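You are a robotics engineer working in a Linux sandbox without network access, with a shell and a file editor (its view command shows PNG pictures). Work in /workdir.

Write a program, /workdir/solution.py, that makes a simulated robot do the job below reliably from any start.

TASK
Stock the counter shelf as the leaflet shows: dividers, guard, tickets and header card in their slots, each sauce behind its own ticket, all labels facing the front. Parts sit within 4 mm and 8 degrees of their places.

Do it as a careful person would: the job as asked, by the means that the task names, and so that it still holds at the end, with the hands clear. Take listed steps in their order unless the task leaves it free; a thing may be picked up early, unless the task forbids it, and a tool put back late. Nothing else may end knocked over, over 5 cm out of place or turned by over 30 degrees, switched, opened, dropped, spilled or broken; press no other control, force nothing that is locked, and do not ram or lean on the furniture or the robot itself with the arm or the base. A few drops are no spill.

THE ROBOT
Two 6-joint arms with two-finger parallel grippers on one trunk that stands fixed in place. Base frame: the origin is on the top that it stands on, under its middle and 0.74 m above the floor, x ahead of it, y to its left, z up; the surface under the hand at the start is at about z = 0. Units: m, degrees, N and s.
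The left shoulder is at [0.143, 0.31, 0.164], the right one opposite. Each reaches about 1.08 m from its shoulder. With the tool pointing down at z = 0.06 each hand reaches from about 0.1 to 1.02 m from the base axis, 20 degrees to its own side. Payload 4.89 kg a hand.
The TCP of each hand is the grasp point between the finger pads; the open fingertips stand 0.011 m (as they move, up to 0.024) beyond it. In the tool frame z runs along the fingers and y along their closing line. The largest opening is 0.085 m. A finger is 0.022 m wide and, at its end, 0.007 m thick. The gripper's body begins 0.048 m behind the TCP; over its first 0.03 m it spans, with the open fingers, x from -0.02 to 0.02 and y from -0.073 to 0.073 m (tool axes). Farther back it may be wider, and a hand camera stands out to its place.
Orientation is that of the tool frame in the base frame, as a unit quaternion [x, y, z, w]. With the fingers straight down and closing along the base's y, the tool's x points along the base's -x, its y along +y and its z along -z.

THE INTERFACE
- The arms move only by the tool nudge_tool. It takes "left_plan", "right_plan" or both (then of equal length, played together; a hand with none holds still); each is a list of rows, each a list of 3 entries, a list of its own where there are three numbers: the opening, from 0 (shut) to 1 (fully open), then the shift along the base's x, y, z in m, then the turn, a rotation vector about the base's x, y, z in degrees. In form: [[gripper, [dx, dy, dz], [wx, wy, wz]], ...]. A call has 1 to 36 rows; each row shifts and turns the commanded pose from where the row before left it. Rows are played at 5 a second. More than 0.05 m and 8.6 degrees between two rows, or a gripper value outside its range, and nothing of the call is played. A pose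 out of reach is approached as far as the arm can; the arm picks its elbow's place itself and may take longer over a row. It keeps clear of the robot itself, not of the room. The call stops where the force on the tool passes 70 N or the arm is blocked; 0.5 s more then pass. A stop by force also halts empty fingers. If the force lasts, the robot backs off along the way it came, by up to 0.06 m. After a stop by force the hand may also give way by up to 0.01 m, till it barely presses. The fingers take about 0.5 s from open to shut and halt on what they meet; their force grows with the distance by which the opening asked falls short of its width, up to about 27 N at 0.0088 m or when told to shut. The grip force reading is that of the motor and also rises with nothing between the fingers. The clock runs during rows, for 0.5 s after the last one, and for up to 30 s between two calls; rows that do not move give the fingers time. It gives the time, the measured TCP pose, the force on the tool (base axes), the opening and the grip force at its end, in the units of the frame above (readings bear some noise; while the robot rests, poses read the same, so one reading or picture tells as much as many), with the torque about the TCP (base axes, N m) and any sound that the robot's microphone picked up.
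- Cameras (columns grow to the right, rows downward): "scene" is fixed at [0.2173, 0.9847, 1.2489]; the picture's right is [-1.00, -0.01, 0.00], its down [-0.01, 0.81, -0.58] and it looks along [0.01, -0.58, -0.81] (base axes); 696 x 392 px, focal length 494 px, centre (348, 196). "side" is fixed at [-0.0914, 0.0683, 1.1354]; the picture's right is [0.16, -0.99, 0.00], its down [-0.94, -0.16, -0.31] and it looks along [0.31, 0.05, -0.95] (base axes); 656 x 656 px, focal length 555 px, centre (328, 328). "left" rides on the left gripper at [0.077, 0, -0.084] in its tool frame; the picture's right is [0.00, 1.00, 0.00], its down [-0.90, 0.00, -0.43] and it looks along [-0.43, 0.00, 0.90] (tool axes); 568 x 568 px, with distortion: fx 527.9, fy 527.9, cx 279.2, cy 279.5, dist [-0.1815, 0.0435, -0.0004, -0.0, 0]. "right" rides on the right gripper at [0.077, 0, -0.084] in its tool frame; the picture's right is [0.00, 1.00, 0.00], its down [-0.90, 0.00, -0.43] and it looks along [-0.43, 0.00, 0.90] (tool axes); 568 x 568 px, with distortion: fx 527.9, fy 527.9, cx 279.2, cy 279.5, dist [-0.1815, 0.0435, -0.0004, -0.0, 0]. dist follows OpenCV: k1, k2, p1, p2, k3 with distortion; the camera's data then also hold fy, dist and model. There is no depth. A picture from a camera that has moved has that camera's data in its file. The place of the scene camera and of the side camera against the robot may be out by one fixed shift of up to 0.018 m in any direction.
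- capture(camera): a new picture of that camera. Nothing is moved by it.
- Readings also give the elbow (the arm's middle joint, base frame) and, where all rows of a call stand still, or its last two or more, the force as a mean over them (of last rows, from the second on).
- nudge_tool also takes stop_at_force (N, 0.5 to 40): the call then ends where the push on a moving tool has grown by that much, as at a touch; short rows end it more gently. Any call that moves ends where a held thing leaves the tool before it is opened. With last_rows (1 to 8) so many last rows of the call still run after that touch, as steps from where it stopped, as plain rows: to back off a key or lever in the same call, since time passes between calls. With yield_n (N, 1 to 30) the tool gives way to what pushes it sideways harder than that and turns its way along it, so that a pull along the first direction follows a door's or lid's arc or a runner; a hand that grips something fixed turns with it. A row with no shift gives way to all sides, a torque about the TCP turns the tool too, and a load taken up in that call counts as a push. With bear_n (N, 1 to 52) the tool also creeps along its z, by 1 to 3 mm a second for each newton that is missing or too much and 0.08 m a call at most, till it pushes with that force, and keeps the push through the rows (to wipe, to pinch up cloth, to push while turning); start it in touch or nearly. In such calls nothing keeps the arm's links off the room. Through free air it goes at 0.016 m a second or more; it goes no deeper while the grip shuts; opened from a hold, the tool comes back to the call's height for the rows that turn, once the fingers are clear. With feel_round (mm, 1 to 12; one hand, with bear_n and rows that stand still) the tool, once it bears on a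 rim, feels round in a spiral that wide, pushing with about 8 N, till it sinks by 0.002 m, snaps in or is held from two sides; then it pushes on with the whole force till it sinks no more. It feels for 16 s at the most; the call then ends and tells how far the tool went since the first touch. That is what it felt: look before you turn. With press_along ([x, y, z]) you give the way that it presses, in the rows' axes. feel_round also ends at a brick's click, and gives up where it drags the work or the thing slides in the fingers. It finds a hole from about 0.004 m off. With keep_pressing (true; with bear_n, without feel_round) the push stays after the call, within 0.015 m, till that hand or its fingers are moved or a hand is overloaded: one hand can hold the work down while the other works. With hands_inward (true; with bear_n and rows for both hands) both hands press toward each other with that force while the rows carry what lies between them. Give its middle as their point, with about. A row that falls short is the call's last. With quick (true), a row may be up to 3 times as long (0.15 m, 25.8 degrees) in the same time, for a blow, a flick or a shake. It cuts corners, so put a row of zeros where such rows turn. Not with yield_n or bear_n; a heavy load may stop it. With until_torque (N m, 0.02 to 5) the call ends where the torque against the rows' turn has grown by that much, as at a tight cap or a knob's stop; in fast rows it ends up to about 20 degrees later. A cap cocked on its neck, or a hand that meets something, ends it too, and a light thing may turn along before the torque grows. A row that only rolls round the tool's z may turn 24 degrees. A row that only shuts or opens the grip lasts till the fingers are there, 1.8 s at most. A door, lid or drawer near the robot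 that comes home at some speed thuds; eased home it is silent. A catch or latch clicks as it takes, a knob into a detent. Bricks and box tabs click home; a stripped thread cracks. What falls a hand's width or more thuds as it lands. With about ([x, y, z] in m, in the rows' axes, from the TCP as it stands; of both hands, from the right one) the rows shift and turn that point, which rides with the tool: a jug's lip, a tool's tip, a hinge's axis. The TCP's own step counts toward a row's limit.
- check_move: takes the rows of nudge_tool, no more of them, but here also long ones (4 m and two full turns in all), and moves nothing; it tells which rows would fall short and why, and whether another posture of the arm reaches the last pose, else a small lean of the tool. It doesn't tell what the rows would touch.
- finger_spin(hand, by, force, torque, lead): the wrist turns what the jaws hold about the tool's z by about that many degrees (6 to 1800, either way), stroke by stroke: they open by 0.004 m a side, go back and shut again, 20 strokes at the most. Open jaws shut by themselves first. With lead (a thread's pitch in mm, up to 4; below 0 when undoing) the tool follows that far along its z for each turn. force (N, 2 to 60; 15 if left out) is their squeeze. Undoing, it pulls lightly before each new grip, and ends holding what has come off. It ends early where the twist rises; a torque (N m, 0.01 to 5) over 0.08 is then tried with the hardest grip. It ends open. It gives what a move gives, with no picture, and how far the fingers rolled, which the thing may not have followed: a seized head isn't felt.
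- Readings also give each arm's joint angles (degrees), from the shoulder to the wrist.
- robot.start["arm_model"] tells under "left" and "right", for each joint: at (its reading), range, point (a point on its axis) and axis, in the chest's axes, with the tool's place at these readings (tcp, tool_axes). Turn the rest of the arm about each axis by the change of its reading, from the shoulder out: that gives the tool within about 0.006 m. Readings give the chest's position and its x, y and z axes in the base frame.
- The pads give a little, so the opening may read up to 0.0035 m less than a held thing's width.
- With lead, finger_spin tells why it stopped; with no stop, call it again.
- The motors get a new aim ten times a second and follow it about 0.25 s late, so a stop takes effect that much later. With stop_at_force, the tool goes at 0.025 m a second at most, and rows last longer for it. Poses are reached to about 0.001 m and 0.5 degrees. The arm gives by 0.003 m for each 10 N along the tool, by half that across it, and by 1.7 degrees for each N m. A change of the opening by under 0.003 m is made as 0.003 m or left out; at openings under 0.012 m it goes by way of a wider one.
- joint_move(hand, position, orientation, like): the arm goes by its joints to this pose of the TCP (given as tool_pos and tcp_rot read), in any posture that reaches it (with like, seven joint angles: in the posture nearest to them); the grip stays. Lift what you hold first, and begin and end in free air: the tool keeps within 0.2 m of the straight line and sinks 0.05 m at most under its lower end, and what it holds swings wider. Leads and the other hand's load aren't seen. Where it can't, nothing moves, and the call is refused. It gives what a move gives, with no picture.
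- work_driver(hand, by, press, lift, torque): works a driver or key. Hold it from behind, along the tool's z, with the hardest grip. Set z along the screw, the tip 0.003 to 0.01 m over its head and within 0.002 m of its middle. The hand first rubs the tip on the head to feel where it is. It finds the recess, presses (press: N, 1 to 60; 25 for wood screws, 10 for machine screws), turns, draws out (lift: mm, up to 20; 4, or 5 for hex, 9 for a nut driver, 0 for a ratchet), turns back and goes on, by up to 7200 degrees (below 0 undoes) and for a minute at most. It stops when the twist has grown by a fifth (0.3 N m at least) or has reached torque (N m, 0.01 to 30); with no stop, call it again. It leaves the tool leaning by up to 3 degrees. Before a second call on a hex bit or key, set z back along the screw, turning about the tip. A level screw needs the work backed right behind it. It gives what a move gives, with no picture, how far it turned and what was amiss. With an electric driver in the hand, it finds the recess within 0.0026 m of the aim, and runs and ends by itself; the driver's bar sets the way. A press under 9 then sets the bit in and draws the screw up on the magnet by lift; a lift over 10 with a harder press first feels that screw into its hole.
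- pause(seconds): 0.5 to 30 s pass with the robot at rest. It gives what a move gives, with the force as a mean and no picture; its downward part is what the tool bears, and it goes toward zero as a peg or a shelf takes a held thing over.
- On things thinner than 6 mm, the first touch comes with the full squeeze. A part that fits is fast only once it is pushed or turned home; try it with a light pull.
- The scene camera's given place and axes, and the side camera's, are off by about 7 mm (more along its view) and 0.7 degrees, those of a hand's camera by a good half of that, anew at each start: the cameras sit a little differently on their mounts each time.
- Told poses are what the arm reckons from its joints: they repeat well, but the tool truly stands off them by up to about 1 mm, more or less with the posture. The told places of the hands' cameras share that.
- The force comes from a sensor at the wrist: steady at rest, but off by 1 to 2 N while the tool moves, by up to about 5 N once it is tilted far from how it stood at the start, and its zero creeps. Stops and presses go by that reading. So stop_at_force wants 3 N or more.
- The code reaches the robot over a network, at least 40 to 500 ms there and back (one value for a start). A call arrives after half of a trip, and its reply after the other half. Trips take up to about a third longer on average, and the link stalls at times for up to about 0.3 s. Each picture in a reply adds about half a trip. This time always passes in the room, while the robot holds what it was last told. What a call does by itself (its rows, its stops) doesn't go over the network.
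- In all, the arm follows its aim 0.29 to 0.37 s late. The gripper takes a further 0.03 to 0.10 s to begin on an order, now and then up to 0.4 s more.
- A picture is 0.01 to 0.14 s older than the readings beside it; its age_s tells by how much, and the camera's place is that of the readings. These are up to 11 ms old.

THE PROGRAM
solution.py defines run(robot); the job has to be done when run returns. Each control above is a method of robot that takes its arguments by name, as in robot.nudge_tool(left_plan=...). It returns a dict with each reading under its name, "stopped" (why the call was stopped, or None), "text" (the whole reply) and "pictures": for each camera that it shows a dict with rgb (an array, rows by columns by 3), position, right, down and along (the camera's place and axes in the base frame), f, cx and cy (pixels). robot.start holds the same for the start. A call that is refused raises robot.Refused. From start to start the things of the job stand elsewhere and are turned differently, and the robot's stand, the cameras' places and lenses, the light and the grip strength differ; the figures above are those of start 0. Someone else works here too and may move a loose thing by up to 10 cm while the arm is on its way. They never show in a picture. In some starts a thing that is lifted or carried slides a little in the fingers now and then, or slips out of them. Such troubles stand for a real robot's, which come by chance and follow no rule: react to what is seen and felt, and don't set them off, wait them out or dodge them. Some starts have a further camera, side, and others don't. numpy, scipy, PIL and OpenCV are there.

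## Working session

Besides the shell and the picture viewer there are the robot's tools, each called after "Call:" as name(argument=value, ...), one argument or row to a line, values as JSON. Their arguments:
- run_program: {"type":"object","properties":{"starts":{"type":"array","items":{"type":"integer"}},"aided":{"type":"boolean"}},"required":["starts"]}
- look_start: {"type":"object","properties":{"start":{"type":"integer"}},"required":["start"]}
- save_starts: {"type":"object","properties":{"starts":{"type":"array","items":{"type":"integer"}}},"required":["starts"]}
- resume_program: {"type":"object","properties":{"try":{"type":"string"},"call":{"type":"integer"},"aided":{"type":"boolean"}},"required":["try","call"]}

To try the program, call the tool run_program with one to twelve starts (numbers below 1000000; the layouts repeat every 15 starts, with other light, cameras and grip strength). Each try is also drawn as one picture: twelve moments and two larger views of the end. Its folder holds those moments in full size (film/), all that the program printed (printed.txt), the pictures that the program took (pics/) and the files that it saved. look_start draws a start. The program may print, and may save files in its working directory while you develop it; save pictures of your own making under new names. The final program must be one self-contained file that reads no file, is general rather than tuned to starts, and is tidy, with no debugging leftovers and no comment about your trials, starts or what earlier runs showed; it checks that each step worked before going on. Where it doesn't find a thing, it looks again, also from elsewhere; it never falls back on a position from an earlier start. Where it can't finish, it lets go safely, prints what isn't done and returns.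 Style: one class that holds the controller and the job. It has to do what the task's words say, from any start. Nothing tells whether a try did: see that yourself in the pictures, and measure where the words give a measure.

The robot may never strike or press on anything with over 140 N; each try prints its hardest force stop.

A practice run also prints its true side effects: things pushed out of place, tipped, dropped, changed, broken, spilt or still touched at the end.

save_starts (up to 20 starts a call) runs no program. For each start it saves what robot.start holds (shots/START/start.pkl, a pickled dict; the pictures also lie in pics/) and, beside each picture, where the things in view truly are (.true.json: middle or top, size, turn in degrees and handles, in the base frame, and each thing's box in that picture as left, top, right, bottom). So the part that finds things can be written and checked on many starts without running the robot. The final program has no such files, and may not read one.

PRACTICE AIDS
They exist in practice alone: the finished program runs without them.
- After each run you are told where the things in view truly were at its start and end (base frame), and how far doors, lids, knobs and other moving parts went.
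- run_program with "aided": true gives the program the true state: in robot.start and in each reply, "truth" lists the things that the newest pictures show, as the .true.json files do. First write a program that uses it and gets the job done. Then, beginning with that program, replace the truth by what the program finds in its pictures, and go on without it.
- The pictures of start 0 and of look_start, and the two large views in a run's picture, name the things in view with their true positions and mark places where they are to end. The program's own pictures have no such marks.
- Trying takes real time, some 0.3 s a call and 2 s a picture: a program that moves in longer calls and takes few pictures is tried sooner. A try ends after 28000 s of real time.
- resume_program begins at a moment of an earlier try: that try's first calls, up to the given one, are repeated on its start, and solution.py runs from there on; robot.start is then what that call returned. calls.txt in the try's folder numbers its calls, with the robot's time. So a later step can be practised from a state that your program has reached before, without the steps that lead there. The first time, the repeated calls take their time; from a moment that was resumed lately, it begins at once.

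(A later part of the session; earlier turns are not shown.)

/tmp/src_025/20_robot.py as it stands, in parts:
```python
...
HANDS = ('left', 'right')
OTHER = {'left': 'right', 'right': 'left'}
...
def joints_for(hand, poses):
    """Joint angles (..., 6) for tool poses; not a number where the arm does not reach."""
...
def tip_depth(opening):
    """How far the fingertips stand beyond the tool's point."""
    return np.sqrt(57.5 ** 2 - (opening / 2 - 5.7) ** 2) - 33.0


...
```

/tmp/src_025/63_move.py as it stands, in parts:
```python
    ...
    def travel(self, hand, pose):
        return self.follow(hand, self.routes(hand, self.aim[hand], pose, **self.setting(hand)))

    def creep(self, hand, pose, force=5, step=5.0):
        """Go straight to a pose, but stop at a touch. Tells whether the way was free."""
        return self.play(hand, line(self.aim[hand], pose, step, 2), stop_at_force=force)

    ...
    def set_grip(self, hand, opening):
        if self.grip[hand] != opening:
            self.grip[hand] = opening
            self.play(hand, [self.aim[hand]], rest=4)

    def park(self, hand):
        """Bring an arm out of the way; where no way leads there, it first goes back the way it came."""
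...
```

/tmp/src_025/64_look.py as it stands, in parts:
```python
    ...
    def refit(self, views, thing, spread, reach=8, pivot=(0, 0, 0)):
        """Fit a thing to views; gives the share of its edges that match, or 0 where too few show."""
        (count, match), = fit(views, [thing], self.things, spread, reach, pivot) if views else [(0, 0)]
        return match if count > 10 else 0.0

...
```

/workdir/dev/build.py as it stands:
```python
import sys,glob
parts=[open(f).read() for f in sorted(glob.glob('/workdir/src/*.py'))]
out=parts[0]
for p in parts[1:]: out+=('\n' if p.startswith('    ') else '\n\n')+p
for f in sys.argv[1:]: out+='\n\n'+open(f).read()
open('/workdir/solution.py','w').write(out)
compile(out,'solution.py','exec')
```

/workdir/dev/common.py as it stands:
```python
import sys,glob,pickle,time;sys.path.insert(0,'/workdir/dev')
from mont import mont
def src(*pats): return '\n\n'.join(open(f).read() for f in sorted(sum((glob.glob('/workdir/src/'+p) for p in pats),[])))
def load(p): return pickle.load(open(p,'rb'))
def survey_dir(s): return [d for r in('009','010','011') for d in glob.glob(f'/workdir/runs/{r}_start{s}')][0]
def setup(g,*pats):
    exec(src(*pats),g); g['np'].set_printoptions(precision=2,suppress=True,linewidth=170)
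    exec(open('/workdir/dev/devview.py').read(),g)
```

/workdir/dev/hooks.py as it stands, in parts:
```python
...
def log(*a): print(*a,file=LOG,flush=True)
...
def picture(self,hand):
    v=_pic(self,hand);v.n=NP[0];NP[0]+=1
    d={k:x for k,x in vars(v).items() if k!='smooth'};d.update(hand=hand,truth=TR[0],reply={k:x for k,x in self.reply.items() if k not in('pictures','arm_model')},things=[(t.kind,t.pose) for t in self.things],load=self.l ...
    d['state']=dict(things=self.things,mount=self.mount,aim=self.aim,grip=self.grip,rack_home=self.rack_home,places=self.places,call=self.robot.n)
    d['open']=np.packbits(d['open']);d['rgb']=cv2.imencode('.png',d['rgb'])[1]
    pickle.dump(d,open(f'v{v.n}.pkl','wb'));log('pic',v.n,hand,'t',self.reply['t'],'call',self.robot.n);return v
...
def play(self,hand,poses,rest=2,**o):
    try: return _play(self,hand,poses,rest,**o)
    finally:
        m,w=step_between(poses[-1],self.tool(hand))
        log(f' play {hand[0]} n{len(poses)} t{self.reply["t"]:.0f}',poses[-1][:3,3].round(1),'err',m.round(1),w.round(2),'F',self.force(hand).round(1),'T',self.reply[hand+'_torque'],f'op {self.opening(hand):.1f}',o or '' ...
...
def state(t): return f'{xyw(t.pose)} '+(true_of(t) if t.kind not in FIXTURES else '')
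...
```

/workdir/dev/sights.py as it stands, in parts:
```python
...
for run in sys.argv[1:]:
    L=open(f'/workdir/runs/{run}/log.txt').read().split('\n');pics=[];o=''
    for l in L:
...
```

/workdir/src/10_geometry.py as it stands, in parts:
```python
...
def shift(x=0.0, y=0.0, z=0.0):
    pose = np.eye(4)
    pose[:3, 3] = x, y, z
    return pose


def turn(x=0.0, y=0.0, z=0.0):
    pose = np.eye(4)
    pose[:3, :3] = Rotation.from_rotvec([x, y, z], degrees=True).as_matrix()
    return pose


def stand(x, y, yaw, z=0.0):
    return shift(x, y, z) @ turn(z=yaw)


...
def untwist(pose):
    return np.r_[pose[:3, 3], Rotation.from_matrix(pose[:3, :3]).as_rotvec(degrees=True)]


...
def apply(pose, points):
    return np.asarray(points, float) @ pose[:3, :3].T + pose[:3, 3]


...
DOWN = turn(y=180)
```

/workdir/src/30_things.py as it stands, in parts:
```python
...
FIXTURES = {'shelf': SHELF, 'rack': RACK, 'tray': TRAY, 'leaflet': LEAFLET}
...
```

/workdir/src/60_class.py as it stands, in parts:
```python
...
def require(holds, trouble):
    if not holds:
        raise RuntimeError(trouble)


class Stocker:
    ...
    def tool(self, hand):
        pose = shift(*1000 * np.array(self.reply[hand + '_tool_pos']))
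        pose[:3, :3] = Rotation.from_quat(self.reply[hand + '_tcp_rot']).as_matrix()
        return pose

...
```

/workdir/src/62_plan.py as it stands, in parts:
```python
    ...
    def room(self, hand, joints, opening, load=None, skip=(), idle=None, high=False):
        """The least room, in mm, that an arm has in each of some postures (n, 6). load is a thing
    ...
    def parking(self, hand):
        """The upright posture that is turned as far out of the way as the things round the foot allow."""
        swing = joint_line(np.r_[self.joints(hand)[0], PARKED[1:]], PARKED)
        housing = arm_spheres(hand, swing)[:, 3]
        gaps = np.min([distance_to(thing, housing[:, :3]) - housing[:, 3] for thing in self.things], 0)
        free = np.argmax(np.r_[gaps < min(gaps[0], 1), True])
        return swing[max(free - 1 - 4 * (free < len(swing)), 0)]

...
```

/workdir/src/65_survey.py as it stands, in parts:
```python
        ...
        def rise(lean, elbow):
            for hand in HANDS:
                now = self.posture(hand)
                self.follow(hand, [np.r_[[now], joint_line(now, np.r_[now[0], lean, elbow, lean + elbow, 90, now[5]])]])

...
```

View /workdir/runs/028_start62/film.png

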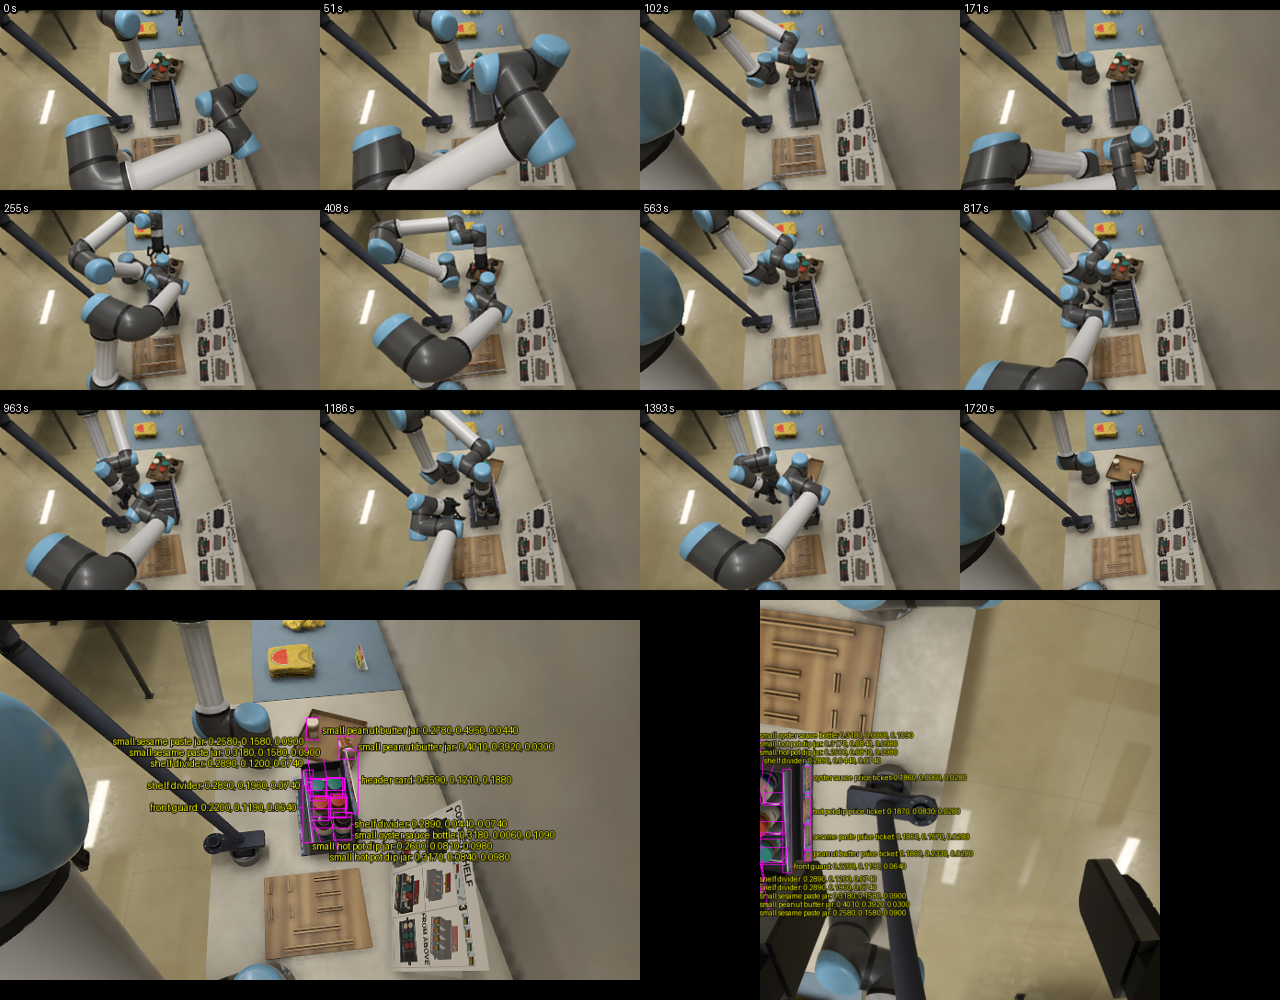

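```bash
cd /workdir/runs/028_start62; ls; ls pics | tail -30; wc -l calls.txt; tail -75 calls.txt | cut -c1-220
```

```text
calls.txt
film
film.png
pics
printed.txt
solution.py
623_left.json
623_left.png
630_left.json
630_left.png
641_left.json
641_left.png
642_right.json
642_right.png
652_right.json
652_right.png
653_left.json
653_left.png
661_left.json
661_left.png
677_left.json
677_left.png
681_left.json
681_left.png
684_left.json
684_left.png
687_left.json
687_left.png
691_left.json
691_left.png
694_left.json
694_left.png
697_left.json
697_left.png
700_left.json
700_left.png
641 calls.txt
567 1506.7 s check_move
568 1515.0 s nudge_tool
569 1516.4 s nudge_tool
570 1516.8 s capture
571 1519.5 s nudge_tool
572 1522.8 s nudge_tool
573 1525.1 s nudge_tool
574 1527.6 s nudge_tool
575 1528.2 s check_move
576 1536.6 s nudge_tool
577 1540.3 s nudge_tool
578 1541.0 s check_move
579 1548.3 s nudge_tool
580 1548.8 s capture
581 1549.7 s capture
582 1552.7 s nudge_tool
583 1555.8 s nudge_tool
584 1557.5 s nudge_tool
585 1559.2 s nudge_tool
586 1560.9 s nudge_tool
587 1562.6 s nudge_tool
588 1566.2 s nudge_tool
589 1568.5 s nudge_tool
590 1573.1 s nudge_tool
591 1573.5 s capture
592 1574.3 s capture
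593 1575.5 s check_move
594 1583.9 s nudge_tool
595 1585.4 s nudge_tool
596 1586.2 s check_move
597 1586.8 s check_move
598 1595.0 s nudge_tool
599 1596.5 s nudge_tool
600 1597.0 s capture
601 1599.8 s nudge_tool
602 1603.2 s nudge_tool
603 1605.5 s nudge_tool
604 1608.0 s nudge_tool
605 1608.5 s check_move
606 1613.2 s nudge_tool
607 1615.5 s nudge_tool
608 1619.0 s nudge_tool
609 1619.6 s check_move
610 1626.4 s nudge_tool
611 1629.1 s nudge_tool
612 1629.6 s check_move
613 1637.9 s nudge_tool
614 1641.4 s nudge_tool
615 1641.9 s capture
616 1642.7 s check_move
617 1651.0 s nudge_tool
618 1655.8 s nudge_tool
619 1656.3 s capture
620 1657.1 s check_move
621 1663.4 s nudge_tool
622 1663.8 s capture
623 1664.6 s check_move
624 1669.9 s nudge_tool
625 1670.4 s capture
626 1673.8 s check_move
627 1682.2 s nudge_tool
628 1685.7 s nudge_tool
629 1686.2 s capture
630 1687.0 s check_move
631 1691.7 s nudge_tool
632 1692.2 s capture
633 1693.0 s check_move
634 1700.3 s nudge_tool
635 1700.8 s capture
636 1701.5 s check_move
637 1706.6 s nudge_tool
638 1707.0 s capture
639 1709.3 s check_move
640 1717.6 s nudge_tool
641 1720.0 s nudge_tool
```

```bash
cd /workdir/runs/028_start62/pics; python3 -c "
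import cv2,numpy as np
n='661 677 681 684 687 691 694 697 700'.split()
im=[cv2.resize(cv2.imread(f'{k}_left.png'),(426,426)) for k in n]
cv2.imwrite('/tmp/m.png',np.vstack([np.hstack(im[i:i+3]) for i in (0,3,6)]))"
```

```text
(no output)
```

View /tmp/m.png

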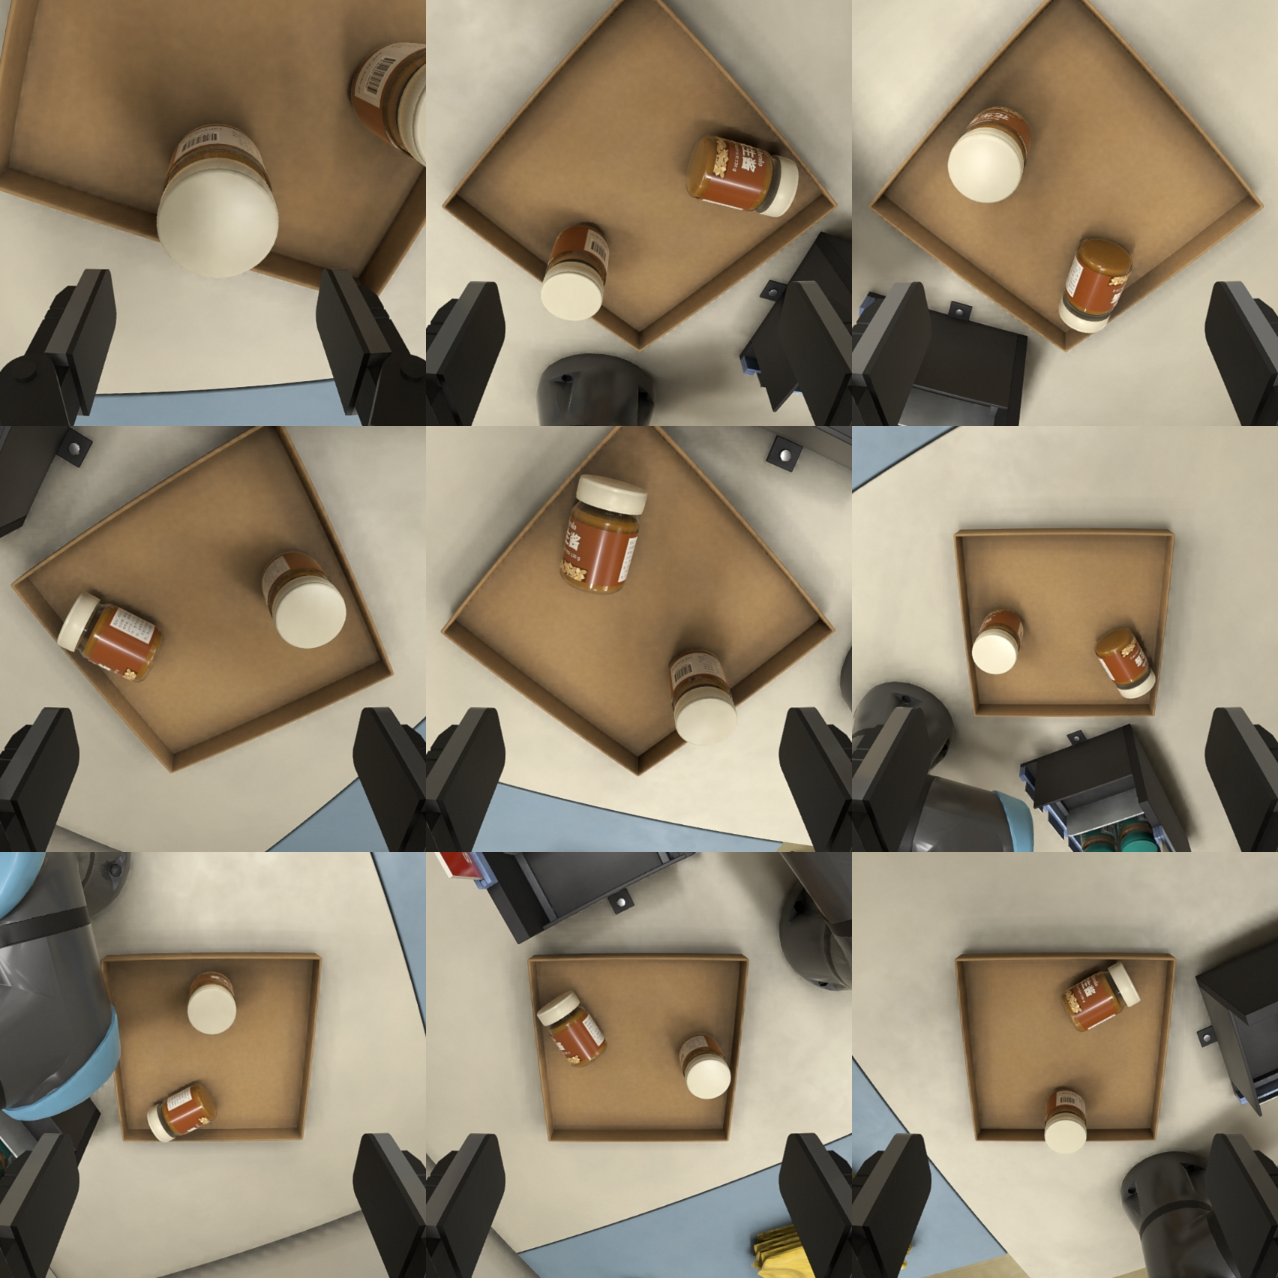

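```bash
cd /workdir; grep -h -H DROP runs/027_start*/log.txt | sed 's/runs\///; s/\/log.txt//' | cut -c1-520; cat dev/offline.py dev/devview.py dev/show.py
```

```text
027_start12:DROP sesame ticket [26, 27, 28, 29] [ 280.1 -377.6   38.8 -104.7] [{'name': 'sesame paste price ticket', 'centre': [0.255, -0.359, 0.009], 'size': [0.056, 0.002, 0.04], 'yaw': -110.0, 'tilt': 90, 'foot_top_z': [0.008, 0.01]}]
027_start12:DROP hot pot ticket [31, 32, 33, 34] [ 236.8 -283.8   46.2 -104.9] [{'name': 'hot pot dip price ticket', 'centre': [0.212, -0.275, 0.006], 'size': [0.056, 0.002, 0.04], 'yaw': -106.0, 'tilt': 106, 'foot_top_z': [0.0, 0.013]}]
027_start12:DROP divider [36, 37, 38, 39] [ 401.3 -368.6   47.9  -14.6] [{'name': 'shelf divider', 'centre': [0.417, -0.317, 0.032], 'size': [0.131, 0.003, 0.048], 'yaw': -15.0, 'tilt': 5, 'foot_top_z': [0.008, 0.056]}, {'name': 'shelf divider', 'centre': [0.409, -0.344, 0.021], 'size': [0.131, 0.003, 0.048], 'yaw': -15.0, 'tilt': 90, 'foot_top_z': [0.019, 0.022]}]
027_start12:DROP header [41, 42, 43, 44] [ 332.2 -451.3   50.6  -14.5] [{'name': 'header card', 'centre': [0.324, -0.485, 0.033], 'size': [0.2, 0.003, 0.075], 'yaw': -15.0, 'tilt': 69, 'foot_top_z': [0.018, 0.048]}]
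027_start14:DROP sesame ticket [26, 27, 28, 29] [ 274.9 -325.4   35.8  -64.8] [{'name': 'sesame paste price ticket', 'centre': [0.253, -0.336, 0.015], 'size': [0.056, 0.002, 0.04], 'yaw': -64.0, 'tilt': 108, 'foot_top_z': [0.008, 0.022]}]
027_start14:DROP hot pot ticket [31, 32, 33, 34] [ 187.9 -278.1   48.4  -64.5] [{'name': 'hot pot dip price ticket', 'centre': [0.207, -0.268, 0.009], 'size': [0.056, 0.002, 0.04], 'yaw': -63.0, 'tilt': 90, 'foot_top_z': [0.008, 0.01]}]
027_start14:DROP divider [36, 37, 38, 39] [ 380.5 -277.9   36.5   24.5] [{'name': 'shelf divider', 'centre': [0.392, -0.302, 0.016], 'size': [0.131, 0.003, 0.048], 'yaw': 25.0, 'tilt': 106, 'foot_top_z': [0.008, 0.024]}]
027_start2:DROP peanut ticket [26, 27, 28, 29] [  72.9 -210.6   40.2  -90.9] [{'name': 'peanut butter price ticket', 'centre': [0.09, -0.248, 0.015], 'size': [0.056, 0.002, 0.04], 'yaw': -104.0, 'tilt': 107, 'foot_top_z': [0.008, 0.021]}]
027_start2:DROP oyster ticket [31, 32, 33, 34] [ 130.2 -133.7   57.6  -91. ] [{'name': 'oyster sauce price ticket', 'centre': [0.16, -0.136, 0.009], 'size': [0.056, 0.002, 0.04], 'yaw': -91.0, 'tilt': 90, 'foot_top_z': [0.008, 0.01]}]
027_start2:DROP divider [36, 37, 38, 39] [ 251.5 -120.    48.2   -1.1] [{'name': 'shelf divider', 'centre': [0.25, -0.147, 0.021], 'size': [0.131, 0.003, 0.048], 'yaw': -1.0, 'tilt': 90, 'foot_top_z': [0.019, 0.022]}]
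027_start2:DROP header [41, 42, 43, 44] [ 203.5 -270.7   40.    -0.7] [{'name': 'header card', 'centre': [0.206, -0.244, 0.04], 'size': [0.2, 0.003, 0.075], 'yaw': -1.0, 'tilt': 56, 'foot_top_z': [0.017, 0.062]}]
027_start3:DROP sesame ticket [26, 27, 28, 29] [ 277.6 -242.    37.9 -106.1] []
027_start3:DROP hot pot ticket [31, 32, 33, 34] [ 238.9 -151.2   45.  -105.3] []
027_start3:DROP divider [36, 37, 38, 39] [ 406.  -239.9   35.6  -17.1] [{'name': 'shelf divider', 'centre': [0.399, -0.257, 0.021], 'size': [0.131, 0.003, 0.048], 'yaw': -16.0, 'tilt': 90, 'foot_top_z': [0.019, 0.022]}]
027_start4:DROP sesame ticket [26, 27, 28, 29] [ 209.  -223.6   41.  -100. ] [{'name': 'sesame paste price ticket', 'centre': [0.211, -0.224, 0.028], 'size': [0.056, 0.002, 0.04], 'yaw': -100.0, 'tilt': 5, 'foot_top_z': [0.008, 0.048]}]
027_start4:DROP hot pot ticket [31, 32, 33, 34] [ 168.7 -137.2   43.1 -100.1] [{'name': 'hot pot dip price ticket', 'centre': [0.196, -0.135, 0.009], 'size': [0.056, 0.002, 0.04], 'yaw': -91.0, 'tilt': 90, 'foot_top_z': [0.008, 0.01]}]
027_start4:DROP divider [36, 37, 38, 39] [ 328.7 -248.7   41.5  -10.3] []
027_start7:DROP sesame ticket [26, 27, 28, 29] [ 282.5 -436.1   47.5 -105.4] [{'name': 'sesame paste price ticket', 'centre': [0.254, -0.43, 0.009], 'size': [0.056, 0.002, 0.04], 'yaw': -104.0, 'tilt': 90, 'foot_top_z': [0.008, 0.01]}]
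027_start7:DROP hot pot ticket [31, 32, 33, 34] [ 235.5 -343.5   46.5 -105. ] [{'name': 'hot pot dip price ticket', 'centre': [0.245, -0.346, 0.035], 'size': [0.056, 0.002, 0.04], 'yaw': -104.0, 'tilt': 20, 'foot_top_z': [0.016, 0.054]}]
027_start7:DROP divider [36, 37, 38, 39] [ 418.6 -377.8   40.3  -15.4] [{'name': 'shelf divider', 'centre': [0.412, -0.399, 0.021], 'size': [0.131, 0.003, 0.048], 'yaw': -15.0, 'tilt': 90, 'foot_top_z': [0.019, 0.022]}, {'name': 'shelf divider', 'centre': [0.403, -0.427, 0.032], 'size': [0.131, 0.003, 0.048], 'yaw': -15.0, 'tilt': 5, 'foot_top_z': [0.008, 0.056]}]
027_start7:DROP header [41, 42, 43, 44] [ 334.8 -518.3   56.6  -15.8] [{'name': 'header card', 'centre': [0.326, -0.546, 0.032], 'size': [0.2, 0.003, 0.075], 'yaw': -15.0, 'tilt': 70, 'foot_top_z': [0.018, 0.047]}]
import sys;sys.path.insert(0,'/workdir/dev')
from common import *
setup(globals(),'[0-4]*.py','[6-8]*.py')
_P=places_for(SAUCES);DIVIDER_PLACES=_P['divider'];GUARD_PLACE=_P['guard'][0];HEADER_PLACE=_P['header'][0];TICKET_PLACES=[_P[k+' ticket'][0] for k in SAUCES];JAR_PLACES=[_P[k] for k in SAUCES]
def world(s):
    w=load(f'/workdir/dev/w{s}.pkl');S=Stocker(SimpleNamespace(start=dict(w['last'])));F=w['fix']
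    if s==10: F['leaflet']=stand(550,-480,-90)@LEAFLET_LEAN
    S.things=[new_thing(k,p) for k,p in F.items()];S.fixture={t.kind:t for t in S.things};H=F['shelf'];job=[]
    pl=DIVIDER_PLACES+[GUARD_PLACE,HEADER_PLACE]+TICKET_PLACES
    for (k,x,y,a,_),p in zip(HOLDERS,pl):
        t=new_thing(k,F['rack']@stand(x,y,a,8));t.place=H@p;job.append(t)
    J=[]
    for t in w['truth']:
        for k in SAUCES:
            if k in t['name'] and 'small' in t['name']: J.append(new_thing(k,stand(*1000*np.array(t['centre'][:2]),t['yaw'],4)))
    cells=[apply(F['tray'],[x,y,4]) for x in(-78,0,78) for y in(-78,0,78)];free=[c for c in cells if min(np.linalg.norm(c-j.pose[:3,3]) for j in J)>30]
    oy=[j for j in J if j.kind=='oyster'][0];c=min(free,key=lambda c:apply(invert(F['tray']),c)[1]);J.append(new_thing('oyster',stand(c[0],c[1],77*s,4)))
    for n,k in list(enumerate(SAUCES))[::-1]:
        for j,p in zip([j for j in J if j.kind==k],JAR_PLACES[n]): j.place=H@p;job.append(j)
    S.things+=job
    return S,job
def put(S,h,q):
    T=skeleton(h,q)[3];S.reply[h+'_joint angles']=np.insert(q,2,0);S.reply[h+'_tool_pos']=T[:3,3]/1000;S.reply[h+'_tcp_rot']=Rotation.from_matrix(T[:3,:3]).as_quat()
def from_view(run,n):
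    v=view_at(run,n);S=Stocker(SimpleNamespace(start=dict(v.reply)));S.things=v.things;S.fixture={t.kind:t for t in v.things if t.kind in FIXTURES};return S,v
def tool_of(L,h):
    T=np.eye(4);T[:3,:3]=Rotation.from_quat(L[h+'_tcp_rot']).as_matrix();T[:3,3]=1000*np.array(L[h+'_tool_pos']);return T
def old_view(f,hand,mounts):
    d=load(f);p=d['pic'];L=d['last'];cam=np.eye(4);cam[:3]=np.c_[p['right'],p['down'],p['along'],1000*np.array(p['position'])]
    v=SimpleNamespace(rgb=p['rgb'],camera=cam,mount=mounts[hand],lens=p['dist'],focal=p['f'],centre=np.array([p['cx'],p['cy']]),hand=hand,truth=d['truth'],last=L)
    v.smooth=cv2.GaussianBlur(v.rgb.astype(np.float32),(0,0),0.7);S=[]
    for h in HANDS:
        for a,b,r in arm_capsules(h,np.delete(L[h+'_joint angles'],2))[:(5 if h==hand else 8)]: S+=[np.r_[c,.85*r] for c in np.linspace(a,b,int(np.linalg.norm(b-a)/25)+1)]
        H=hand_spheres(round(1000*L[h+'_opening']));H=H[H[:,0]<40] if h==hand else H
        S+=list(np.c_[apply(tool_of(L,h),H[:,:3]),H[:,3]+2.5])
    v.open=open_pixels(v,np.array(S));v.white=np.percentile(v.smooth[v.open>0].mean(1),85)
    return v
def overlay(v,things,sc=1.5,mask=True):
    im=(255*(v.rgb[...,::-1]/255.)**.75).astype(np.uint8)
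    if mask: im[v.open==0,1]=np.minimum(im[v.open==0,1].astype(int)+50,255)
    im=cv2.resize(im,None,fx=sc,fy=sc,interpolation=cv2.INTER_CUBIC)
    for t in things:
        P,W=edge_samples(t.kind,apply(invert(t.pose),eye_of(v)[:3,3]));P=apply(t.pose,P)
        for q in project(v,P[in_sight(v,P,[o for o in things if o is not t])]): cv2.circle(im,tuple(np.rint(((q+.5)*sc-.5)*8).astype(int)),6,(0,0,255) if t.kind not in('hot pot','header') else (255,255,0),-1,cv2.LINE_AA,3)
    return im[::-1,::-1].copy()
def xyw(T): return np.r_[T[:3,3],yaw_of(T)].round(1)
def view_at(run,n,mounts=None):
    d=load(sorted(glob.glob(f"/workdir/runs/{run}*/v{n}.pkl"),key=len)[0]);v=SimpleNamespace(**d);v.rgb=cv2.imdecode(d['rgb'],1);v.open=np.unpackbits(d['open'])[:568*568].reshape(568,568)
    v.smooth=cv2.GaussianBlur(v.rgb.astype(np.float32),(0,0),0.7);v.things=[new_thing(k,p) for k,p in d['things']];v.tool=tool_of(v.reply,v.hand)
    if mounts is not None: v.mount=mounts[v.hand]
    return v
def tilt_of(pose): return np.degrees(np.arccos(np.clip(pose[2,2],-1,1)))
# show.py run cols width [-r] n n n   (-r: raw)
import sys;sys.path.insert(0,'/workdir/dev')
from common import *
setup(globals(),'[0-4]*.py')
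a=sys.argv[1:];raw='-r' in a;a=[x for x in a if x!='-r'];V=[view_at(a[0],n) for n in a[3:]]
mont([overlay(v,[] if raw else v.things,max(1,int(a[2])/568),not raw) for v in V],'/tmp/m.png',int(a[1]),int(a[2]),a[3:])
```

```bash
cd /workdir; cat > dev/state.py <<'E'
# state.py RUN N -> dev/hooks_state.py with restore(S); prints the call to resume at
import sys,pickle,base64,glob
d=pickle.load(open(f'/workdir/runs/{sys.argv[1]}/v{sys.argv[2]}.pkl','rb'));s=d['state']
def plain(t): return {k:(v.tolist() if hasattr(v,'tolist') else v) for k,v in vars(t).items()}
st=dict(things=[plain(t) for t in s['things']],mount={h:m.tolist() for h,m in s['mount'].items()},aim={h:m.tolist() for h,m in s['aim'].items()},grip={h:float(g) for h,g in s['grip'].items()},rack_home=s['rack_home'].tolist(),places={k:[p.tolist() for p in v] for k,v in s['places'].items()})
open('/workdir/dev/hooks_state.py','w').write(f'''STATE={st!r}
def restore(S):
    A=lambda v: np.array(v) if isinstance(v,list) else v
    S.things=[SimpleNamespace(**{{k:A(v) for k,v in t.items()}}) for t in STATE['things']];S.fixture={{t.kind:t for t in S.things if t.kind in FIXTURES}}
    S.mount={{h:A(m) for h,m in STATE['mount'].items()}};S.aim={{h:A(m) for h,m in STATE['aim'].items()}};S.grip=dict(STATE['grip']);S.rack_home=A(STATE['rack_home']);S.places={{k:[A(p) for p in v] for k,v in STATE['places'].items()}}
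''')
print('call',s['call'],'hand',d['hand'])
E
python3 dev/state.py 027_start12 29; sed -n '95,112p' runs/027_start12/calls.txt; python3 dev/show.py 027_start12 4 400 26 27 28 29 41 42 43 44
```

```text
call 113 hand right
95 205.6 s nudge_tool
96 207.8 s nudge_tool
97 212.1 s nudge_tool
98 212.5 s check_move
99 220.4 s nudge_tool
100 223.2 s nudge_tool
101 223.6 s check_move
102 231.0 s nudge_tool
103 231.3 s capture
104 232.0 s check_move
105 240.2 s nudge_tool
106 244.9 s nudge_tool
107 245.2 s capture
108 245.9 s check_move
109 250.8 s nudge_tool
110 251.2 s capture
111 251.8 s check_move
112 257.5 s nudge_tool
```

View /tmp/m.png

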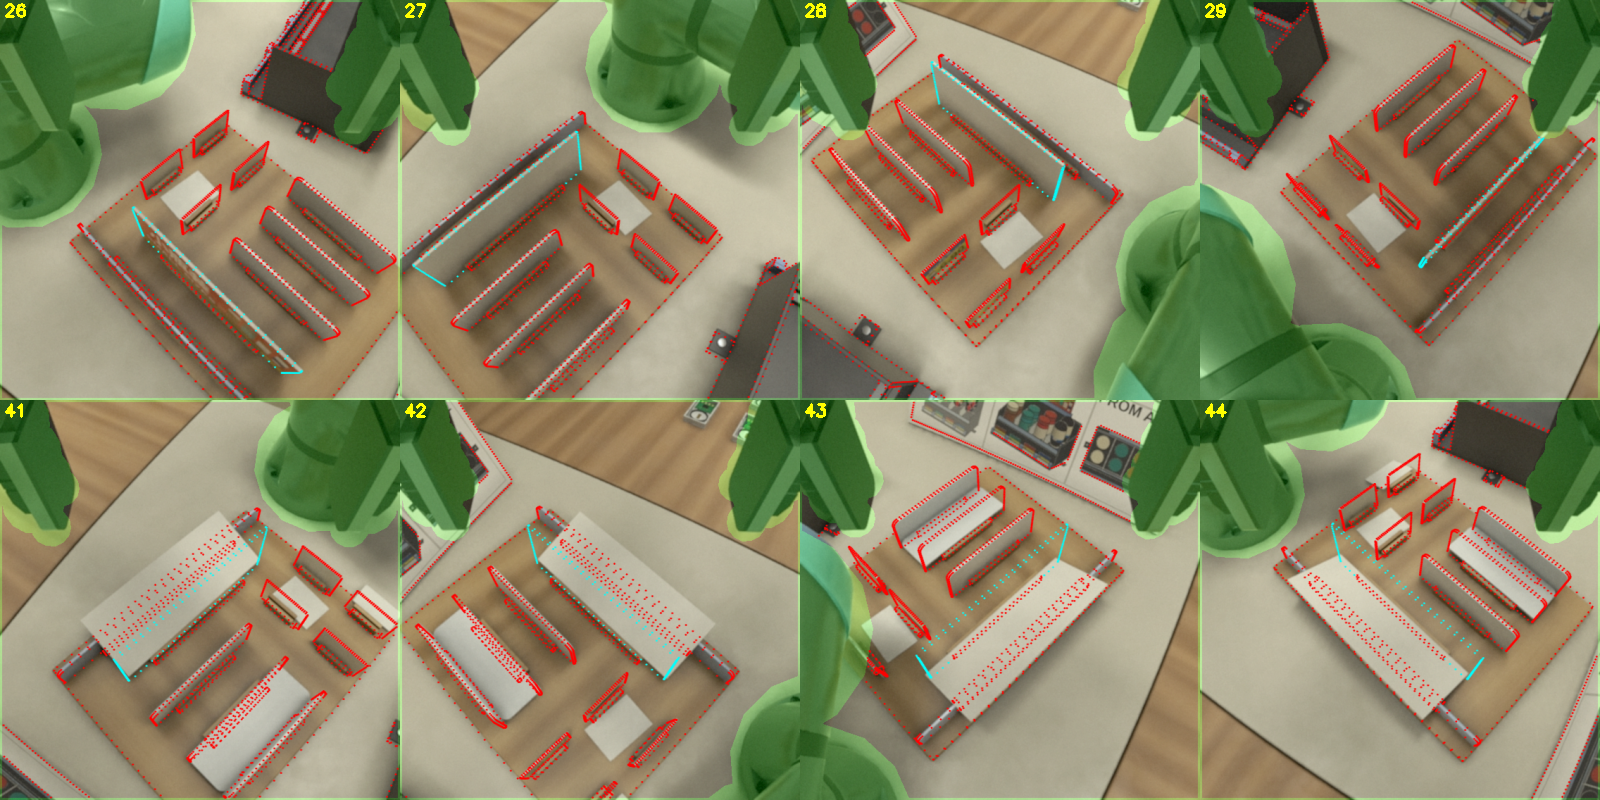

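```bash
cd /workdir; cat > dev/hooks_test.py <<'E'
def work(self):
    restore(self);h='right';t=[x for x in self.things if x.name=='sesame ticket'][0]
    t.pose=stand(255,-359,-110,8.8)@turn(x=90)@shift(z=-20)
    self.rise(h);self.set_grip(h,64)
    G=[stand(255,-359,-110+a,8+tip_depth(64))@DOWN for a in (90,-90)]
    g=min(G,key=lambda g:abs(joints_for(h,g)[5]))
    log('room',self.room(h,joints_for(h,np.array([shift(z=1)@g])),64,skip=(t,)))
    self.travel(h,shift(z=60)@g);v=self.picture(h);log(self.refit([v],t,[1.5,0,1.5,0,2,0],12,(0,0,20)),untwist(t.pose))
    c=apply(t.pose,[0,0,20]);g[:2,3]=c[:2]
    self.creep(h,shift(z=6)@g);self.creep(h,shift(z=-4)@g,3,0.7);log('touch at',self.tool(h)[2,3]-tip_depth(64))
    up=tip_depth(56)-tip_depth(64)+0.5
    self.play(h,[shift(z=up)@self.aim[h]]);self.picture(h)
    self.set_grip(h,54.5);log(self.reply['text']);self.picture(h)
    self.creep(h,shift(z=40)@self.aim[h],15);self.picture(h);log([x for x in TR[0] if 'sesame' in x['name']]);log(self.reply['text'])
    self.set_grip(h,0);self.picture(h);log([x for x in TR[0] if 'sesame' in x['name']]);log(self.reply['text'])
    self.creep(h,shift(z=-38)@self.aim[h],5);self.set_grip(h,64);self.rise(h);self.picture(h)
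Stocker.work=work
E
python3 dev/build.py dev/hooks.py dev/hooks_state.py dev/hooks_test.py
```

```text
(no output)
```

Call:
resume_program(
  try="027_start12",
  call=113,
  aided=true,
)

```text
start 12: the program ran to its end; ended at 329 s after 25 calls; force stops 0; side effects: none; picture: runs/029_start12/film.png
truly, at the start (base frame, m): shelf divider middle [0.416, -0.318, 0.032], turned -15.0 degrees; shelf divider middle [0.404, -0.365, 0.032], turned -15.0 degrees; shelf divider middle [0.392, -0.411, 0.032], turned -15.0 degrees; front guard middle [0.323, -0.495, 0.022], turned -15.0 degrees; header card middle [0.335, -0.452, 0.046], turned -15.0 degrees; peanut butter price ticket middle [0.219, -0.36, 0.028], turned -105.0 degrees; sesame paste price ticket middle [0.279, -0.375, 0.028], turned -105.0 degrees; hot pot dip price ticket middle [0.239, -0.284, 0.028], turned -105.0 degrees; oyster sauce price ticket middle [0.299, -0.3, 0.028], turned -105.0 degrees; small sesame paste jar middle [0.278, 0.428, 0.044], turned -61.0 degrees; small peanut butter jar middle [0.25, 0.355, 0.044], turned -146.0 degrees; small hot pot dip jar middle [0.222, 0.282, 0.052], turned -36.0 degrees; small peanut butter jar middle [0.35, 0.4, 0.044], turned 169.0 degrees; small sesame paste jar middle [0.323, 0.327, 0.044], turned -131.0 degrees; small hot pot dip jar middle [0.295, 0.254, 0.052], turned -96.0 degrees; small oyster sauce bottle middle [0.396, 0.3, 0.063], turned -166.0 degrees
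truly, at the end (base frame, m): shelf divider middle [0.416, -0.318, 0.032], turned -15.0 degrees; shelf divider middle [0.404, -0.365, 0.032], turned -15.0 degrees; shelf divider middle [0.392, -0.411, 0.032], turned -15.0 degrees; front guard middle [0.323, -0.495, 0.022], turned -15.0 degrees; header card middle [0.335, -0.452, 0.046], turned -15.0 degrees; peanut butter price ticket middle [0.219, -0.36, 0.028], turned -105.0 degrees; sesame paste price ticket middle [0.255, -0.359, 0.009], turned -110.0 degrees; hot pot dip price ticket middle [0.239, -0.284, 0.028], turned -105.0 degrees; oyster sauce price ticket middle [0.299, -0.3, 0.028], turned -105.0 degrees; small sesame paste jar middle [0.278, 0.428, 0.044], turned -61.0 degrees; small peanut butter jar middle [0.25, 0.355, 0.044], turned -146.0 degrees; small hot pot dip jar middle [0.222, 0.282, 0.052], turned -36.0 degrees; small peanut butter jar middle [0.35, 0.4, 0.044], turned 169.0 degrees; small sesame paste jar middle [0.323, 0.327, 0.044], turned -131.0 degrees; small hot pot dip jar middle [0.295, 0.254, 0.052], turned -96.0 degrees; small oyster sauce bottle middle [0.396, 0.3, 0.063], turned -166.0 degrees
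```

```bash
cd /workdir; cut -c1-260 runs/029_start12/log.txt | grep -v "^left_\|^chest\|elbow\|joint"; python3 dev/show.py 029_start12 5 320 -r 0 1 2 3 4
```

```text
 play r n1 t260 [ 243.8 -396.9  318.4] err [0.7 1.  0.9] [-0.01 -0.14 -0.31] F [-0.1 -0.5 -0.1] T [0.09, 0.01, 0.0] op 63.9   
room [-100.]
  check right hand would fall short: row 15, 16, 17, 18 (row 15: the arm would meet the robot's body; short by 0.015 m and 0.0 degrees; no clear posture reaches the last pose from here; it does with the tool turned by [-14.0, 5.0, 0.0] degrees about the base a
  check right hand would fall short: row 24, 25, 26, 27 (row 24: the arm would meet the robot's body; short by 0.015 m and 0.0 degrees; no clear posture reaches the last pose from here; it does with the tool turned by [-14.0, 5.0, 0.0] degrees about the base a
  check right hand would fall short: row 27, 28, 29 (row 27: the arm would meet the robot's body; short by 0.015 m and 0.0 degrees; no clear posture reaches the last pose from here; it does with the tool turned by [-14.0, 5.0, 0.0] degrees about the base axes)
  check right hand would fall short: row 32, 33, 34 (row 32: the arm would meet the robot's body; short by 0.015 m and 0.0 degrees; no clear posture reaches the last pose from here; it does with the tool turned by [-14.0, 5.0, 0.0] degrees about the base axes)
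  check right hand would fall short: row 34, 35, 36 (row 34: the arm would meet the robot's body; short by 0.013 m and 0.0 degrees; no clear posture reaches the last pose from here; it does with the tool turned by [-14.0, 5.0, 0.0] degrees about the base axes)
pic 0 right t 260.2 call 7
< refit [v0] sesame ticket = 1.00 [ 272.9 -367.2    8.8 -109.6] vs true [-1.  -1.5 -0.2] yaw 0.4 tilt 90/90.0 sesame paste price ticket
1.0 [ 272.88 -367.22    8.8    58.88  -83.45  -83.45]
 play r n58 t273 [ 254.  -360.5   32.1] err [ -1.5 -10.8  87.6] [ 0.14  2.78 14.72] F [ 0.5 -0.1 -0.3] T [0.02, 0.07, 0.01] op 63.9 {'stop_at_force': 5}  ["right hand out of reach, approached as far as the arm can: row 6 (row 6: the arm would meet the robot's 
 play r n141 t305 [ 254.  -360.5   22.1] err [ -1.4 -10.8  97.6] [ 0.14  2.78 14.72] F [ 0.2  0.  -0.2] T [0.0, 0.05, 0.0] op 63.9 {'stop_at_force': 3}  
touch at 101.56723164153931
 play r n1 t307 [ 254.  -360.5   24.5] err [ -1.3 -11.   97.1] [ 0.14  2.78 14.72] F [-0.3  0.3 -0.2] T [-0.04, -0.04, -0.01] op 63.9   
pic 1 right t 306.8 call 15
 play r n1 t310 [ 254.  -360.5   24.5] err [ -1.3 -10.9  97.1] [ 0.14  2.78 14.72] F [-0.4  0.3 -0.1] T [-0.04, -0.05, -0.01] op 54.9   
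t: 309.6
right_tool_pos: [0.2527, -0.3714, 0.1216]
right_tcp_rot: [0.046, 0.999, -0.003, -0.024]
right_contact_force: [-0.4, 0.3, -0.1]
right_mean force: [-0.28, 0.31, -0.14]
right_torque: [-0.04, -0.05, -0.01]
right_opening: 0.0549
right_grip_force: 0.0
pic 2 right t 309.6 call 17
 play r n9 t313 [ 254.  -360.5   64.5] err [ -1.6 -11.   96.8] [ 0.14  2.78 14.72] F [ 0.  -0.2 -0.4] T [0.04, 0.01, -0.02] op 54.9 {'stop_at_force': 15}  
pic 3 right t 313.2 call 19
[{'name': 'sesame paste price ticket', 'centre': [0.255, -0.359, 0.009], 'size': [0.056, 0.002, 0.04], 'yaw': -110.0, 'tilt': 90, 'foot_top_z': [0.008, 0.01]}, {'name': 'small sesame paste jar', 'centre': [0.278, 0.428, 0.044], 'size': [0.052, 0.052, 0.08], 'y
t: 313.2
right_tool_pos: [0.2524, -0.3715, 0.1613]
right_tcp_rot: [0.046, 0.999, -0.003, -0.024]
right_contact_force: [0.0, -0.2, -0.4]
right_mean force: [-0.14, -0.22, -0.4]
right_torque: [0.04, 0.01, -0.02]
right_opening: 0.0549
right_grip_force: 0.1
 play r n1 t316 [ 254.  -360.5   64.5] err [ -1.6 -11.   96.8] [ 0.14  2.78 14.72] F [-0.1 -0.2 -0.5] T [0.05, 0.0, -0.03] op 0.0   
pic 4 right t 316.1 call 21
[{'name': 'sesame paste price ticket', 'centre': [0.255, -0.359, 0.009], 'size': [0.056, 0.002, 0.04], 'yaw': -110.0, 'tilt': 90, 'foot_top_z': [0.008, 0.01]}, {'name': 'small sesame paste jar', 'centre': [0.278, 0.428, 0.044], 'size': [0.052, 0.052, 0.08], 'y
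t: 316.1
right_tool_pos: [0.2524, -0.3715, 0.1613]
right_tcp_rot: [0.046, 0.999, -0.003, -0.024]
right_contact_force: [-0.1, -0.2, -0.5]
right_mean force: [-0.1, -0.19, -0.47]
right_torque: [0.05, 0.0, -0.03]
right_opening: 0.0
right_grip_force: 20.7
 play r n8 t320 [ 254.  -360.5   26.5] err [ -1.5 -11.   96.8] [ 0.14  2.78 14.72] F [0.2 0.2 0.4] T [-0.02, 0.03, 0.0] op 0.0 {'stop_at_force': 5}  
 play r n1 t322 [ 254.  -360.5   26.5] err [ -1.5 -11.   96.8] [ 0.14  2.78 14.72] F [0.  0.3 0.1] T [-0.03, 0.01, 0.01] op 63.5   
 play r n27 t329 [ 254.  -360.5  158.5] err [ -0.9 -11.   96.6] [ 0.14  2.78 14.72] F [-0.1 -0.3 -0.5] T [0.05, 0.0, -0.01] op 63.5 {'stop_at_force': 12}  
pic 5 right t 328.8 call 25
```

View /tmp/m.png

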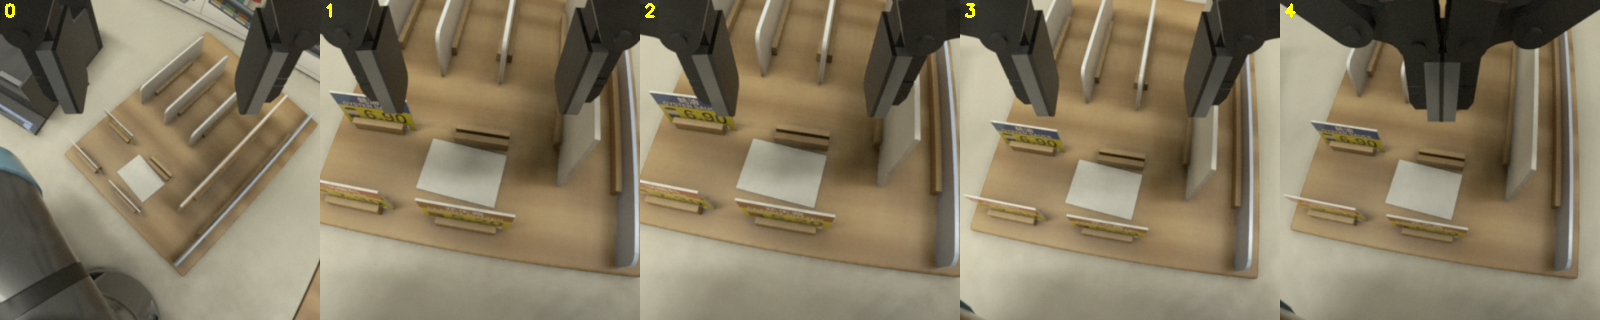

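```bash
cd /workdir; python3 dev/state.py 027_start4 34; cat > dev/hooks_test.py <<'E'
def work(self):
    restore(self);t=[x for x in self.things if x.name=='hot pot ticket'][0];X,Y,W=196,-135,-91
    t.pose=stand(X,Y,W,8.8)@turn(x=90)@shift(z=-20)
    G=[(h,stand(X,Y,W+a,8+tip_depth(64))@DOWN) for a in (90,-90) for h in HANDS]
    R=[self.room(h,joints_for(h,np.array([shift(z=9)@g])),64,skip=(t,),idle=self.parking(OTHER[h]))[0] for h,g in G];log('room',R)
    h,g=G[np.argmax(R)];self.park(OTHER[h])
    self.rise(h);self.set_grip(h,64)
    require(self.travel(h,shift(z=60)@g),'no way');v=self.picture(h);log(self.refit([v],t,[1.5,0,1.5,0,2,0],12,(0,0,20)),untwist(t.pose))
    c=apply(t.pose,[0,0,20]);g[:2,3]=c[:2]
    self.creep(h,shift(z=6)@g);self.creep(h,shift(z=-4)@g,3,0.7);log('touch at',self.tool(h)[2,3]-tip_depth(64))
    up=tip_depth(56)-tip_depth(64)+0.5
    self.play(h,[shift(z=up)@self.aim[h]]);self.picture(h)
    self.set_grip(h,54.5);log(self.reply['text']);self.picture(h)
    self.creep(h,shift(z=40)@self.aim[h],15);self.picture(h);log([x for x in TR[0] if 'hot pot dip p' in x['name']]);log(self.reply['text'])
    self.set_grip(h,0);self.picture(h);log([x for x in TR[0] if 'hot pot dip p' in x['name']]);log(self.reply['text'])
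    self.creep(h,shift(z=-38)@self.aim[h],5);self.set_grip(h,64);self.rise(h);self.picture(h)
Stocker.work=work
E
python3 dev/build.py dev/hooks.py dev/hooks_state.py dev/hooks_test.py
```

```text
call 144 hand right
```

Call:
resume_program(
  try="027_start4",
  call=144,
  aided=true,
)

```text
start 4: the program ran to its end; ended at 330 s after 18 calls; force stops 0; side effects: none; picture: runs/030_start4/film.png
truly, at the start (base frame, m): shelf divider middle [0.345, -0.156, 0.032], turned -10.0 degrees; shelf divider middle [0.337, -0.203, 0.032], turned -10.0 degrees; shelf divider middle [0.328, -0.251, 0.032], turned -10.0 degrees; front guard middle [0.266, -0.34, 0.022], turned -10.0 degrees; header card middle [0.274, -0.296, 0.046], turned -10.0 degrees; peanut butter price ticket middle [0.152, -0.213, 0.028], turned -100.0 degrees; sesame paste price ticket middle [0.213, -0.224, 0.028], turned -100.0 degrees; hot pot dip price ticket middle [0.166, -0.136, 0.028], turned -100.0 degrees; oyster sauce price ticket middle [0.227, -0.147, 0.028], turned -100.0 degrees; small sesame paste jar middle [0.27, 0.505, 0.044], turned -36.0 degrees; small peanut butter jar middle [0.274, 0.427, 0.044], turned -121.0 degrees; small hot pot dip jar middle [0.279, 0.35, 0.052], turned -11.0 degrees; small peanut butter jar middle [0.347, 0.51, 0.044], turned -166.0 degrees; small sesame paste jar middle [0.352, 0.432, 0.044], turned -106.0 degrees; small hot pot dip jar middle [0.357, 0.354, 0.052], turned -71.0 degrees; small oyster sauce bottle middle [0.43, 0.437, 0.063], turned -141.0 degrees
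truly, at the end (base frame, m): shelf divider middle [0.345, -0.156, 0.032], turned -10.0 degrees; shelf divider middle [0.336, -0.203, 0.032], turned -10.0 degrees; shelf divider middle [0.328, -0.25, 0.032], turned -10.0 degrees; front guard middle [0.266, -0.34, 0.022], turned -10.0 degrees; header card middle [0.274, -0.296, 0.046], turned -10.0 degrees; peanut butter price ticket middle [0.152, -0.213, 0.028], turned -100.0 degrees; sesame paste price ticket middle [0.211, -0.224, 0.028], turned -100.0 degrees; hot pot dip price ticket middle [0.195, -0.14, 0.009], turned -89.0 degrees; oyster sauce price ticket middle [0.226, -0.147, 0.028], turned -100.0 degrees; small sesame paste jar middle [0.27, 0.505, 0.044], turned -36.0 degrees; small peanut butter jar middle [0.274, 0.427, 0.044], turned -121.0 degrees; small hot pot dip jar middle [0.279, 0.35, 0.052], turned -11.0 degrees; small peanut butter jar middle [0.347, 0.51, 0.044], turned -166.0 degrees; small sesame paste jar middle [0.352, 0.432, 0.044], turned -106.0 degrees; small hot pot dip jar middle [0.357, 0.354, 0.052], turned -71.0 degrees; small oyster sauce bottle middle [0.43, 0.437, 0.063], turned -141.0 degrees
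```

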